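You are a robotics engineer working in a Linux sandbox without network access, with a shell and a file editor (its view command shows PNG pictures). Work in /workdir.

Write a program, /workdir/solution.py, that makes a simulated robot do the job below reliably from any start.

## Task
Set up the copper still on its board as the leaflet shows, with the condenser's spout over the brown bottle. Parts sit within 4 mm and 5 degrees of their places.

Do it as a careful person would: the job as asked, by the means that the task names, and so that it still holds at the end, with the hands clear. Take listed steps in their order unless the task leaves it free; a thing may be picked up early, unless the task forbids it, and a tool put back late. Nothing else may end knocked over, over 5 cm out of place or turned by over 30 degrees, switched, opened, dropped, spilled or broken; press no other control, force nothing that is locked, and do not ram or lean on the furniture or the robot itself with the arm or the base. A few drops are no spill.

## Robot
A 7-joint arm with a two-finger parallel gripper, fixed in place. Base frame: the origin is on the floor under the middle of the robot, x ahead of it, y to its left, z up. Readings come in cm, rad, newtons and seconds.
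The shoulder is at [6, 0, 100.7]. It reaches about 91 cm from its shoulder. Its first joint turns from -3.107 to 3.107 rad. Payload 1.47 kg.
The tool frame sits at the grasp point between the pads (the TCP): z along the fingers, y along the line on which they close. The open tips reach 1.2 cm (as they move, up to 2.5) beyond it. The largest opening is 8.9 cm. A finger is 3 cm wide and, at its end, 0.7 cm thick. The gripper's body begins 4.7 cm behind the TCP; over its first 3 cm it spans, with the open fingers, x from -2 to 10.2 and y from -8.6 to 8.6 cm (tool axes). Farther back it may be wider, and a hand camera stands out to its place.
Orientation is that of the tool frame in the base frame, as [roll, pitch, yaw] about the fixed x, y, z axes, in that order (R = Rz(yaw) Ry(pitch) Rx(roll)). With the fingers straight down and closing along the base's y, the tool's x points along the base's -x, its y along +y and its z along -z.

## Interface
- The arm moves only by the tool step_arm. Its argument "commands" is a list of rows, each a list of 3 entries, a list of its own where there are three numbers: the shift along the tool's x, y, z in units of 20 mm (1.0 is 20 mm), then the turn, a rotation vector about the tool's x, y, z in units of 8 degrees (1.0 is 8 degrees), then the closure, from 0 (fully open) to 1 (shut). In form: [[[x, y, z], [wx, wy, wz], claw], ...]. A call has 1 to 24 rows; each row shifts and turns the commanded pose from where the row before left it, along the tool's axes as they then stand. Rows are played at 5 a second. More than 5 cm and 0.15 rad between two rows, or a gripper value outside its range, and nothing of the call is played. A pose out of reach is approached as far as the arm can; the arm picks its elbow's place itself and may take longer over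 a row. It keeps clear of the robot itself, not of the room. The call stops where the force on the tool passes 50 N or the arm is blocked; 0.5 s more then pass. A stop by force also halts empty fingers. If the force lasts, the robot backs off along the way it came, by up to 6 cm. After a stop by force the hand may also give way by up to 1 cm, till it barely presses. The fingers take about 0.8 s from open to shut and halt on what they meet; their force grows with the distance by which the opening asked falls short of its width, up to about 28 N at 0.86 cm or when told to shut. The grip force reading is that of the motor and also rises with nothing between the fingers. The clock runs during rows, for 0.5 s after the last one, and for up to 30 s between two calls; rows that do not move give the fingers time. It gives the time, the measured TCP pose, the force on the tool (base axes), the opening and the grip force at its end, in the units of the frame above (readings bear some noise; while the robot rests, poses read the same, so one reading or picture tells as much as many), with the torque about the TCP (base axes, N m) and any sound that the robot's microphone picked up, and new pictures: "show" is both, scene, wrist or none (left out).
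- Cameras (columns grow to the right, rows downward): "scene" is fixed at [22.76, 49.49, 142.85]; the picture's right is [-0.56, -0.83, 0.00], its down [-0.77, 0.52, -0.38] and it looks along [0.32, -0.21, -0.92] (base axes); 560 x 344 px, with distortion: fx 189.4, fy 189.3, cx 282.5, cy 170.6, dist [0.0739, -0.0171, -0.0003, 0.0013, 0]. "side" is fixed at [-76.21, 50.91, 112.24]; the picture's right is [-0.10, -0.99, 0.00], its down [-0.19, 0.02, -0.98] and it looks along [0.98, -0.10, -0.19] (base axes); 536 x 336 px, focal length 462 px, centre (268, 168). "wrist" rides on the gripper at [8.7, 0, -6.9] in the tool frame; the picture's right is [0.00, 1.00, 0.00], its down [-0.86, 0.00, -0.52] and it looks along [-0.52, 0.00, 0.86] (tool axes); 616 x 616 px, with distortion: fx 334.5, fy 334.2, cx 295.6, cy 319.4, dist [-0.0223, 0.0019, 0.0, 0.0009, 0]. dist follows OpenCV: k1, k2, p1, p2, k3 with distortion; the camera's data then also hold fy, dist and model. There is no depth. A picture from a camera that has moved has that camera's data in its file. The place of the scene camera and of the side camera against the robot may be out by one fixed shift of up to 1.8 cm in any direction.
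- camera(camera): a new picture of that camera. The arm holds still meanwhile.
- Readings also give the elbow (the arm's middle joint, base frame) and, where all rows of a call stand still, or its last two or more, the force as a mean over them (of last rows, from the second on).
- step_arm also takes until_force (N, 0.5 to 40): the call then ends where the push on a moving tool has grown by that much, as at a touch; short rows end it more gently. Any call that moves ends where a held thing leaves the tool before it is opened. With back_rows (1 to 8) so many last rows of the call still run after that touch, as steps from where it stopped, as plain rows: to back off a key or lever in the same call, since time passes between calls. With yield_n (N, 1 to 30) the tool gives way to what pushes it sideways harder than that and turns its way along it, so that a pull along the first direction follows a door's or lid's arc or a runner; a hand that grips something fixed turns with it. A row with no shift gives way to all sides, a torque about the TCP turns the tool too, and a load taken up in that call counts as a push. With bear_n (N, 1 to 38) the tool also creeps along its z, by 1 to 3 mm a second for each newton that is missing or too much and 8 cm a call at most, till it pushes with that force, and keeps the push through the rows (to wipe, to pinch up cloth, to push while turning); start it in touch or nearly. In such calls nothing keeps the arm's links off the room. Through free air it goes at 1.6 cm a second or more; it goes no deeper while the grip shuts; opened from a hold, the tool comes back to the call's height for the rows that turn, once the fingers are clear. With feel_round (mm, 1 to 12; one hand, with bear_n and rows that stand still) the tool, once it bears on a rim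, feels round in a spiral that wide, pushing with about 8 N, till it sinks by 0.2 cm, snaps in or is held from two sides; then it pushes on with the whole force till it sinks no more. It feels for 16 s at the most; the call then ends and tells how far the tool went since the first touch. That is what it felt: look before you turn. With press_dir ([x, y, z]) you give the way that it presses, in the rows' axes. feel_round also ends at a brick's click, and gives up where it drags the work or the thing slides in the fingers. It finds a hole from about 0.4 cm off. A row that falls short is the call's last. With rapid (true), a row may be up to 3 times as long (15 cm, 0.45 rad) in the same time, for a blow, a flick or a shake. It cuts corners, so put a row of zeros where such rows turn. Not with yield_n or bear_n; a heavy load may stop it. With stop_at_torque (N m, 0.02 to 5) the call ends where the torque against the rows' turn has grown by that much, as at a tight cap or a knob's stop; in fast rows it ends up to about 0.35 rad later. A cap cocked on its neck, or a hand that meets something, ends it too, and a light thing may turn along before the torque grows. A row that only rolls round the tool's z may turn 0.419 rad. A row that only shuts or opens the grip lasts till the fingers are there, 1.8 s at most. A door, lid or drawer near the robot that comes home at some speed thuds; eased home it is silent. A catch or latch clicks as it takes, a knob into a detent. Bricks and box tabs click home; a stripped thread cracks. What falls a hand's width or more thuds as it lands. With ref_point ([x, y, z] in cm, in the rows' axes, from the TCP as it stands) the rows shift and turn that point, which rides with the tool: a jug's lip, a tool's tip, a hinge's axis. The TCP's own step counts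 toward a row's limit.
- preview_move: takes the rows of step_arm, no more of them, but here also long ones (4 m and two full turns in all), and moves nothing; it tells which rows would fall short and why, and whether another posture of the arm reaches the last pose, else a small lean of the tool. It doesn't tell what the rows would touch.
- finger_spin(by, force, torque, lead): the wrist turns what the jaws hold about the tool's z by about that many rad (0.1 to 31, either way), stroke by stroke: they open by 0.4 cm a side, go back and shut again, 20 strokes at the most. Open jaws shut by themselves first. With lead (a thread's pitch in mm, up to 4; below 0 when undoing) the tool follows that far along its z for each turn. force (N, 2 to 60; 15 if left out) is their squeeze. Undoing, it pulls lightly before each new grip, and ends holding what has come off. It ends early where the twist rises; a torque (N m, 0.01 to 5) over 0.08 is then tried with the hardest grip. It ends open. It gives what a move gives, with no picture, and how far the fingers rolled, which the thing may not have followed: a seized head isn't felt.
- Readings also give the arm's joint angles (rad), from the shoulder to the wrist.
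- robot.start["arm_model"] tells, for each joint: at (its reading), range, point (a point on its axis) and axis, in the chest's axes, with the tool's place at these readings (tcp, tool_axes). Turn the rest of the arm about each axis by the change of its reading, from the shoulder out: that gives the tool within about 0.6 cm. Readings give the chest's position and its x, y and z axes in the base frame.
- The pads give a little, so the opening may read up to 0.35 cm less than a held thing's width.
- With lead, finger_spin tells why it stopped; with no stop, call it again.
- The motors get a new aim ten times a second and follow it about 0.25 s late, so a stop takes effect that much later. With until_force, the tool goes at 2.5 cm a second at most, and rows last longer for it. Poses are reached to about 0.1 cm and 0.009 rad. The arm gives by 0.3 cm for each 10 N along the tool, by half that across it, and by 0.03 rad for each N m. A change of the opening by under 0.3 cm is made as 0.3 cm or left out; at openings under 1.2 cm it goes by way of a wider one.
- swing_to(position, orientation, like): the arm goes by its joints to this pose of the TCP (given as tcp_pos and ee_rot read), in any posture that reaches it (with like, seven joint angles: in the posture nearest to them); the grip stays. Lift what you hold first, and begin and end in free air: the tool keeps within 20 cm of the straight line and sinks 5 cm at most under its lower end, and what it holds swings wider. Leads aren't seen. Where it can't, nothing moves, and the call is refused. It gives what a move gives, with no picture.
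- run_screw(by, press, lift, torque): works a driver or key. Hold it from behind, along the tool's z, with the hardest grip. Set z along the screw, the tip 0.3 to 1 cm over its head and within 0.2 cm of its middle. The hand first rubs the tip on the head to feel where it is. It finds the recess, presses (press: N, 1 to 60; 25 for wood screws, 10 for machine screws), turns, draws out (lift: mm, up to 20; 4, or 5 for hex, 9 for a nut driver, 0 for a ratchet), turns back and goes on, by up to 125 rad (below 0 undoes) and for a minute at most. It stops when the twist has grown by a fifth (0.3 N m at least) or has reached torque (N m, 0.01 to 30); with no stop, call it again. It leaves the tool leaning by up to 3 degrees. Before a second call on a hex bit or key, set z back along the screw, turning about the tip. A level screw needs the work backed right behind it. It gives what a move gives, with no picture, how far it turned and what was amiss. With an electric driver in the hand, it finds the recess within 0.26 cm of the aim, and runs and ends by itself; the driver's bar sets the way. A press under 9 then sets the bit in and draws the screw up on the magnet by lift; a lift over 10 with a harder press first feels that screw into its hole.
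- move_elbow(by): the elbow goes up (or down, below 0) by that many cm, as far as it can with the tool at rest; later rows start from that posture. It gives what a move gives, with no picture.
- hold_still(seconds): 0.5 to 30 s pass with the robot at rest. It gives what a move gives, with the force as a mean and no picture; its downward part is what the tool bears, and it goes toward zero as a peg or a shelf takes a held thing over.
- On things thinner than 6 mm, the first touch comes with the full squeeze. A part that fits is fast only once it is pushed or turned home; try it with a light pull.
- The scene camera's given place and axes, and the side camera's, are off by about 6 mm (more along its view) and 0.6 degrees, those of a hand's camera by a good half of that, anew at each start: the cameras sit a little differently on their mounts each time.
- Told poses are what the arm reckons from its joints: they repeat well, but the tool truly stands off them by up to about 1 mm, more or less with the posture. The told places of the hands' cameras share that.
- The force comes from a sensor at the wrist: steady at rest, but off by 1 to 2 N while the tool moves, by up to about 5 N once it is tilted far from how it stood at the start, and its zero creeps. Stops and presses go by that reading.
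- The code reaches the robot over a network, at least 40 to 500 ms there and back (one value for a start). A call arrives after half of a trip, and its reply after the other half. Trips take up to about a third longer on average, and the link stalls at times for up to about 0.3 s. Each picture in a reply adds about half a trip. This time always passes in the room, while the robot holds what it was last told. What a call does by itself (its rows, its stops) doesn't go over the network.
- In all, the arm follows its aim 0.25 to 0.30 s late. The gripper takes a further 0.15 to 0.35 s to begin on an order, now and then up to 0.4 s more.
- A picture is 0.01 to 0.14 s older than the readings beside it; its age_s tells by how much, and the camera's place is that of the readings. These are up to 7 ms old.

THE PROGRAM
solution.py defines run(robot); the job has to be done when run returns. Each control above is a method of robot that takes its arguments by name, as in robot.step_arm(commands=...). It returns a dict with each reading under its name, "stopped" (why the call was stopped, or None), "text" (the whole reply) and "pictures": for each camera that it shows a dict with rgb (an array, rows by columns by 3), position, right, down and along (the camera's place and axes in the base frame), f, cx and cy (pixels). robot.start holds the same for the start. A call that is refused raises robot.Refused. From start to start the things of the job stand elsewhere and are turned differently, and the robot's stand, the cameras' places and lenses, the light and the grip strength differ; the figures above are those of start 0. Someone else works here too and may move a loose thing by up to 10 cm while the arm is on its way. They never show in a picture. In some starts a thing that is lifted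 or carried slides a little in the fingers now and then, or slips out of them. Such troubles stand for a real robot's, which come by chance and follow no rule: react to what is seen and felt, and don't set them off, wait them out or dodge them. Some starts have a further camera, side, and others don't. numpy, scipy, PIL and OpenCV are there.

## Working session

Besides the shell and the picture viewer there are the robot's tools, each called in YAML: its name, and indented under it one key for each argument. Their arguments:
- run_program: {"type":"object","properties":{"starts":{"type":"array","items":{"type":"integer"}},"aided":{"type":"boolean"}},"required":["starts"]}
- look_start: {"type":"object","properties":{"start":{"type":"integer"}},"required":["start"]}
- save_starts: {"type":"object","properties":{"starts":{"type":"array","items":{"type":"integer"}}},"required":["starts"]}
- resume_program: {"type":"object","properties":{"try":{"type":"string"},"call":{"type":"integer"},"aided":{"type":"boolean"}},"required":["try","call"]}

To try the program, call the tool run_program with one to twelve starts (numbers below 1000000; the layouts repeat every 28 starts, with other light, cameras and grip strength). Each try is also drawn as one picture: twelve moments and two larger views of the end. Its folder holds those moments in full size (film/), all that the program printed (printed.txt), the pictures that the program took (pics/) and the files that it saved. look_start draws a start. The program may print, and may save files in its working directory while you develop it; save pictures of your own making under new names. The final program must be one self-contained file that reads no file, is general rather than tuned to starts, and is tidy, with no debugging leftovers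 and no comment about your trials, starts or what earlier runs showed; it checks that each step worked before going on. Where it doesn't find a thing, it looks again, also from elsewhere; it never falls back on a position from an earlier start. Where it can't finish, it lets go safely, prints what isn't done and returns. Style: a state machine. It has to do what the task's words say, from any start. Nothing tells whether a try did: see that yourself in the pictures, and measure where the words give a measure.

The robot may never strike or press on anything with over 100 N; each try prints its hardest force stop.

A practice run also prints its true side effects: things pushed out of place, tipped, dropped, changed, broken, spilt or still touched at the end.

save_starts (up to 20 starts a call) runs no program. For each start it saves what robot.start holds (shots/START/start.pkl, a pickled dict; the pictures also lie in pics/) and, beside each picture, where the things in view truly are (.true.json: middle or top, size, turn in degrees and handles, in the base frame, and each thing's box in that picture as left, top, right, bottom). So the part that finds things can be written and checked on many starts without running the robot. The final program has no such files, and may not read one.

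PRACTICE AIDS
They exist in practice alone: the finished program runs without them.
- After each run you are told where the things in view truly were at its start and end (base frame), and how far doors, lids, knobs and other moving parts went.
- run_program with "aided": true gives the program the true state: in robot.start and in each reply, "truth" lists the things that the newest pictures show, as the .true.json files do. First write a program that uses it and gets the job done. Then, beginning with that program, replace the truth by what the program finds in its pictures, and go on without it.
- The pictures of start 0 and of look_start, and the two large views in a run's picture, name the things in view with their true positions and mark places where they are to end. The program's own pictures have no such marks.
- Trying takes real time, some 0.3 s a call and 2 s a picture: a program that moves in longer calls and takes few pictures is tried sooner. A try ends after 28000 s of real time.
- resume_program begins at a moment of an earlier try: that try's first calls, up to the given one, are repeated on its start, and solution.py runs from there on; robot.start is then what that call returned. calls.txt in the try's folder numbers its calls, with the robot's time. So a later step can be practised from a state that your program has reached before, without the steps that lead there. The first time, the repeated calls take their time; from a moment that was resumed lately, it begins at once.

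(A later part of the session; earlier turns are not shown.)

View /workdir/view/a.jpg

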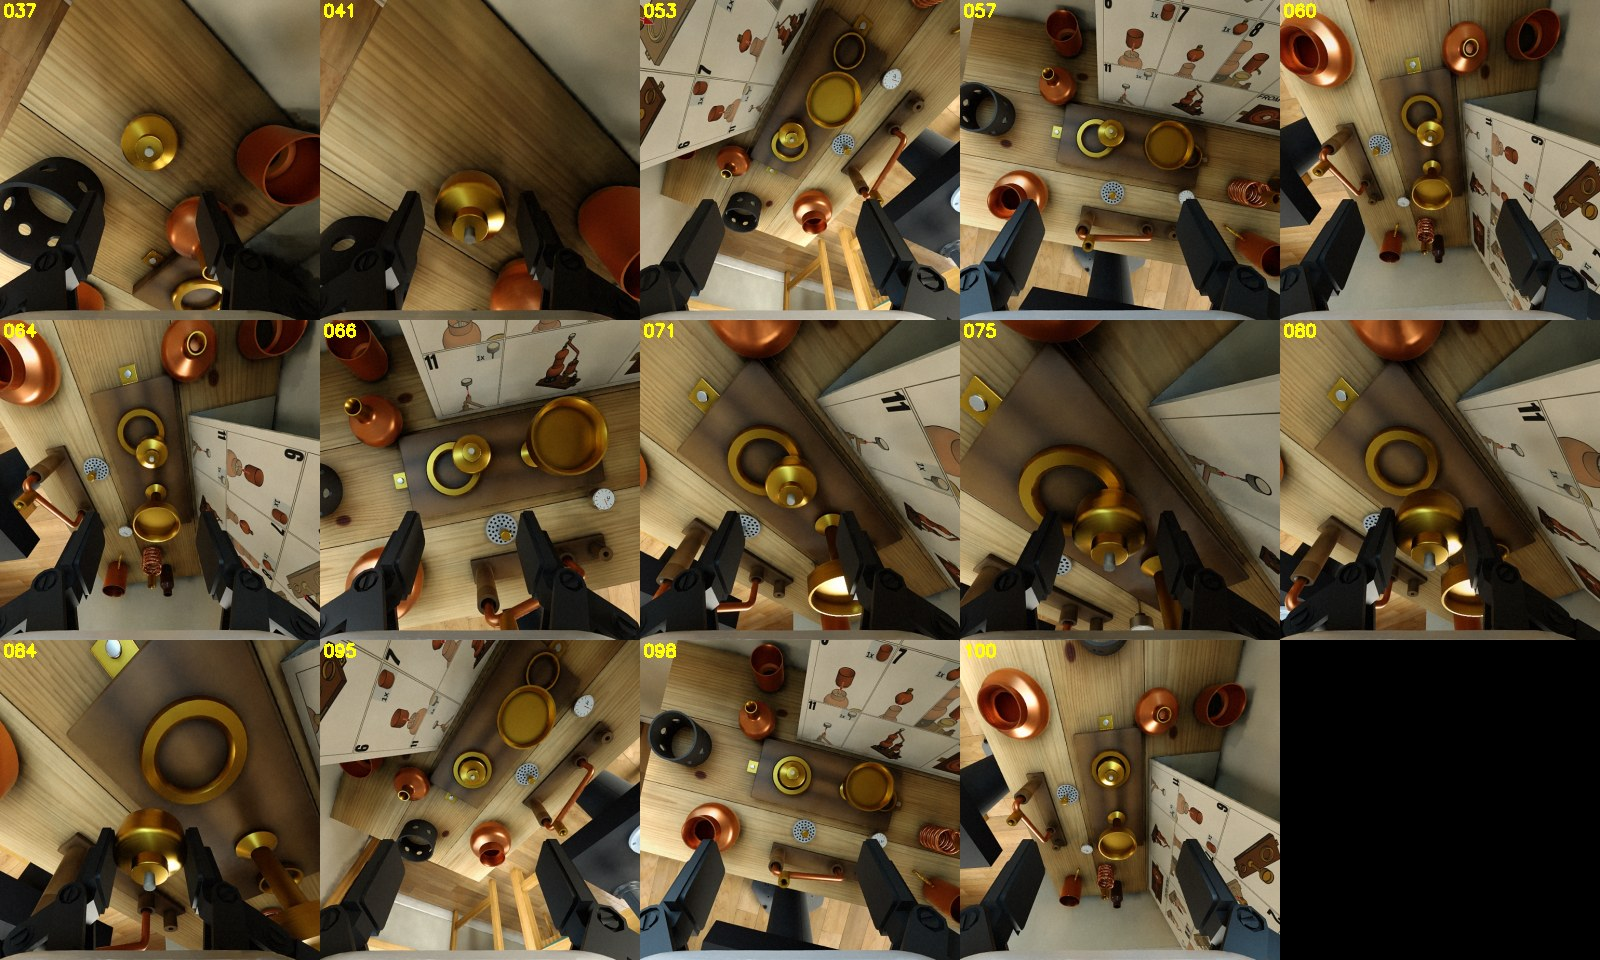

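```bash
cd /workdir; cmp solution.py tools/final_v6.py && cat src/*.py | cmp - solution.py && echo identical; head -24 solution.py; grep -n "print(\|^import\|^from\|open(\|imwrite\|truth\|sleep" solution.py; grep -n -i "trial\|debug\|TODO\|start [0-9]\|earlier run" solution.py; awk 'length>120' solution.py | wc -l; tail -8 solution.py
```

```text
identical
"""Sets up the copper still on its board.

The wrist camera finds the board and the parts by fitting their shapes to pictures from several sides. The parts
then go on in the leaflet's order: each is looked at closely, gripped, measured in the fingers, lowered till it
bears on its base, and looked at again. A part that was moved or has slipped out is searched for and taken anew.
The steps are the states of the class Job, at the end of this file.
"""

import copy
import itertools
from collections import Counter
from dataclasses import dataclass
from functools import cache, cached_property, reduce

import cv2
import numpy as np
from scipy.interpolate import CubicSpline
from scipy.ndimage import gaussian_filter
from scipy.optimize import least_squares
from scipy.sparse.csgraph import dijkstra
from scipy.spatial.transform import Rotation

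# ---------------------------------------------------------------------------
# Geometry (cm and rad throughout)
9:import copy
10:import itertools
11:from collections import Counter
12:from dataclasses import dataclass
13:from functools import cache, cached_property, reduce
15:import cv2
16:import numpy as np
17:from scipy.interpolate import CubicSpline
18:from scipy.ndimage import gaussian_filter
19:from scipy.optimize import least_squares
20:from scipy.sparse.csgraph import dijkstra
21:from scipy.spatial.transform import Rotation
2331:            print(f"Not in place: {', '.join(self.bench.loose() if self.bench else PARTS)}. Reason: {self.problem}.")
2333:            print("The still is set up.")
0
            print(f"Not in place: {', '.join(self.bench.loose() if self.bench else PARTS)}. Reason: {self.problem}.")
        else:
            print("The still is set up.")
        return None


def run(robot):
    Job(robot).run()
```

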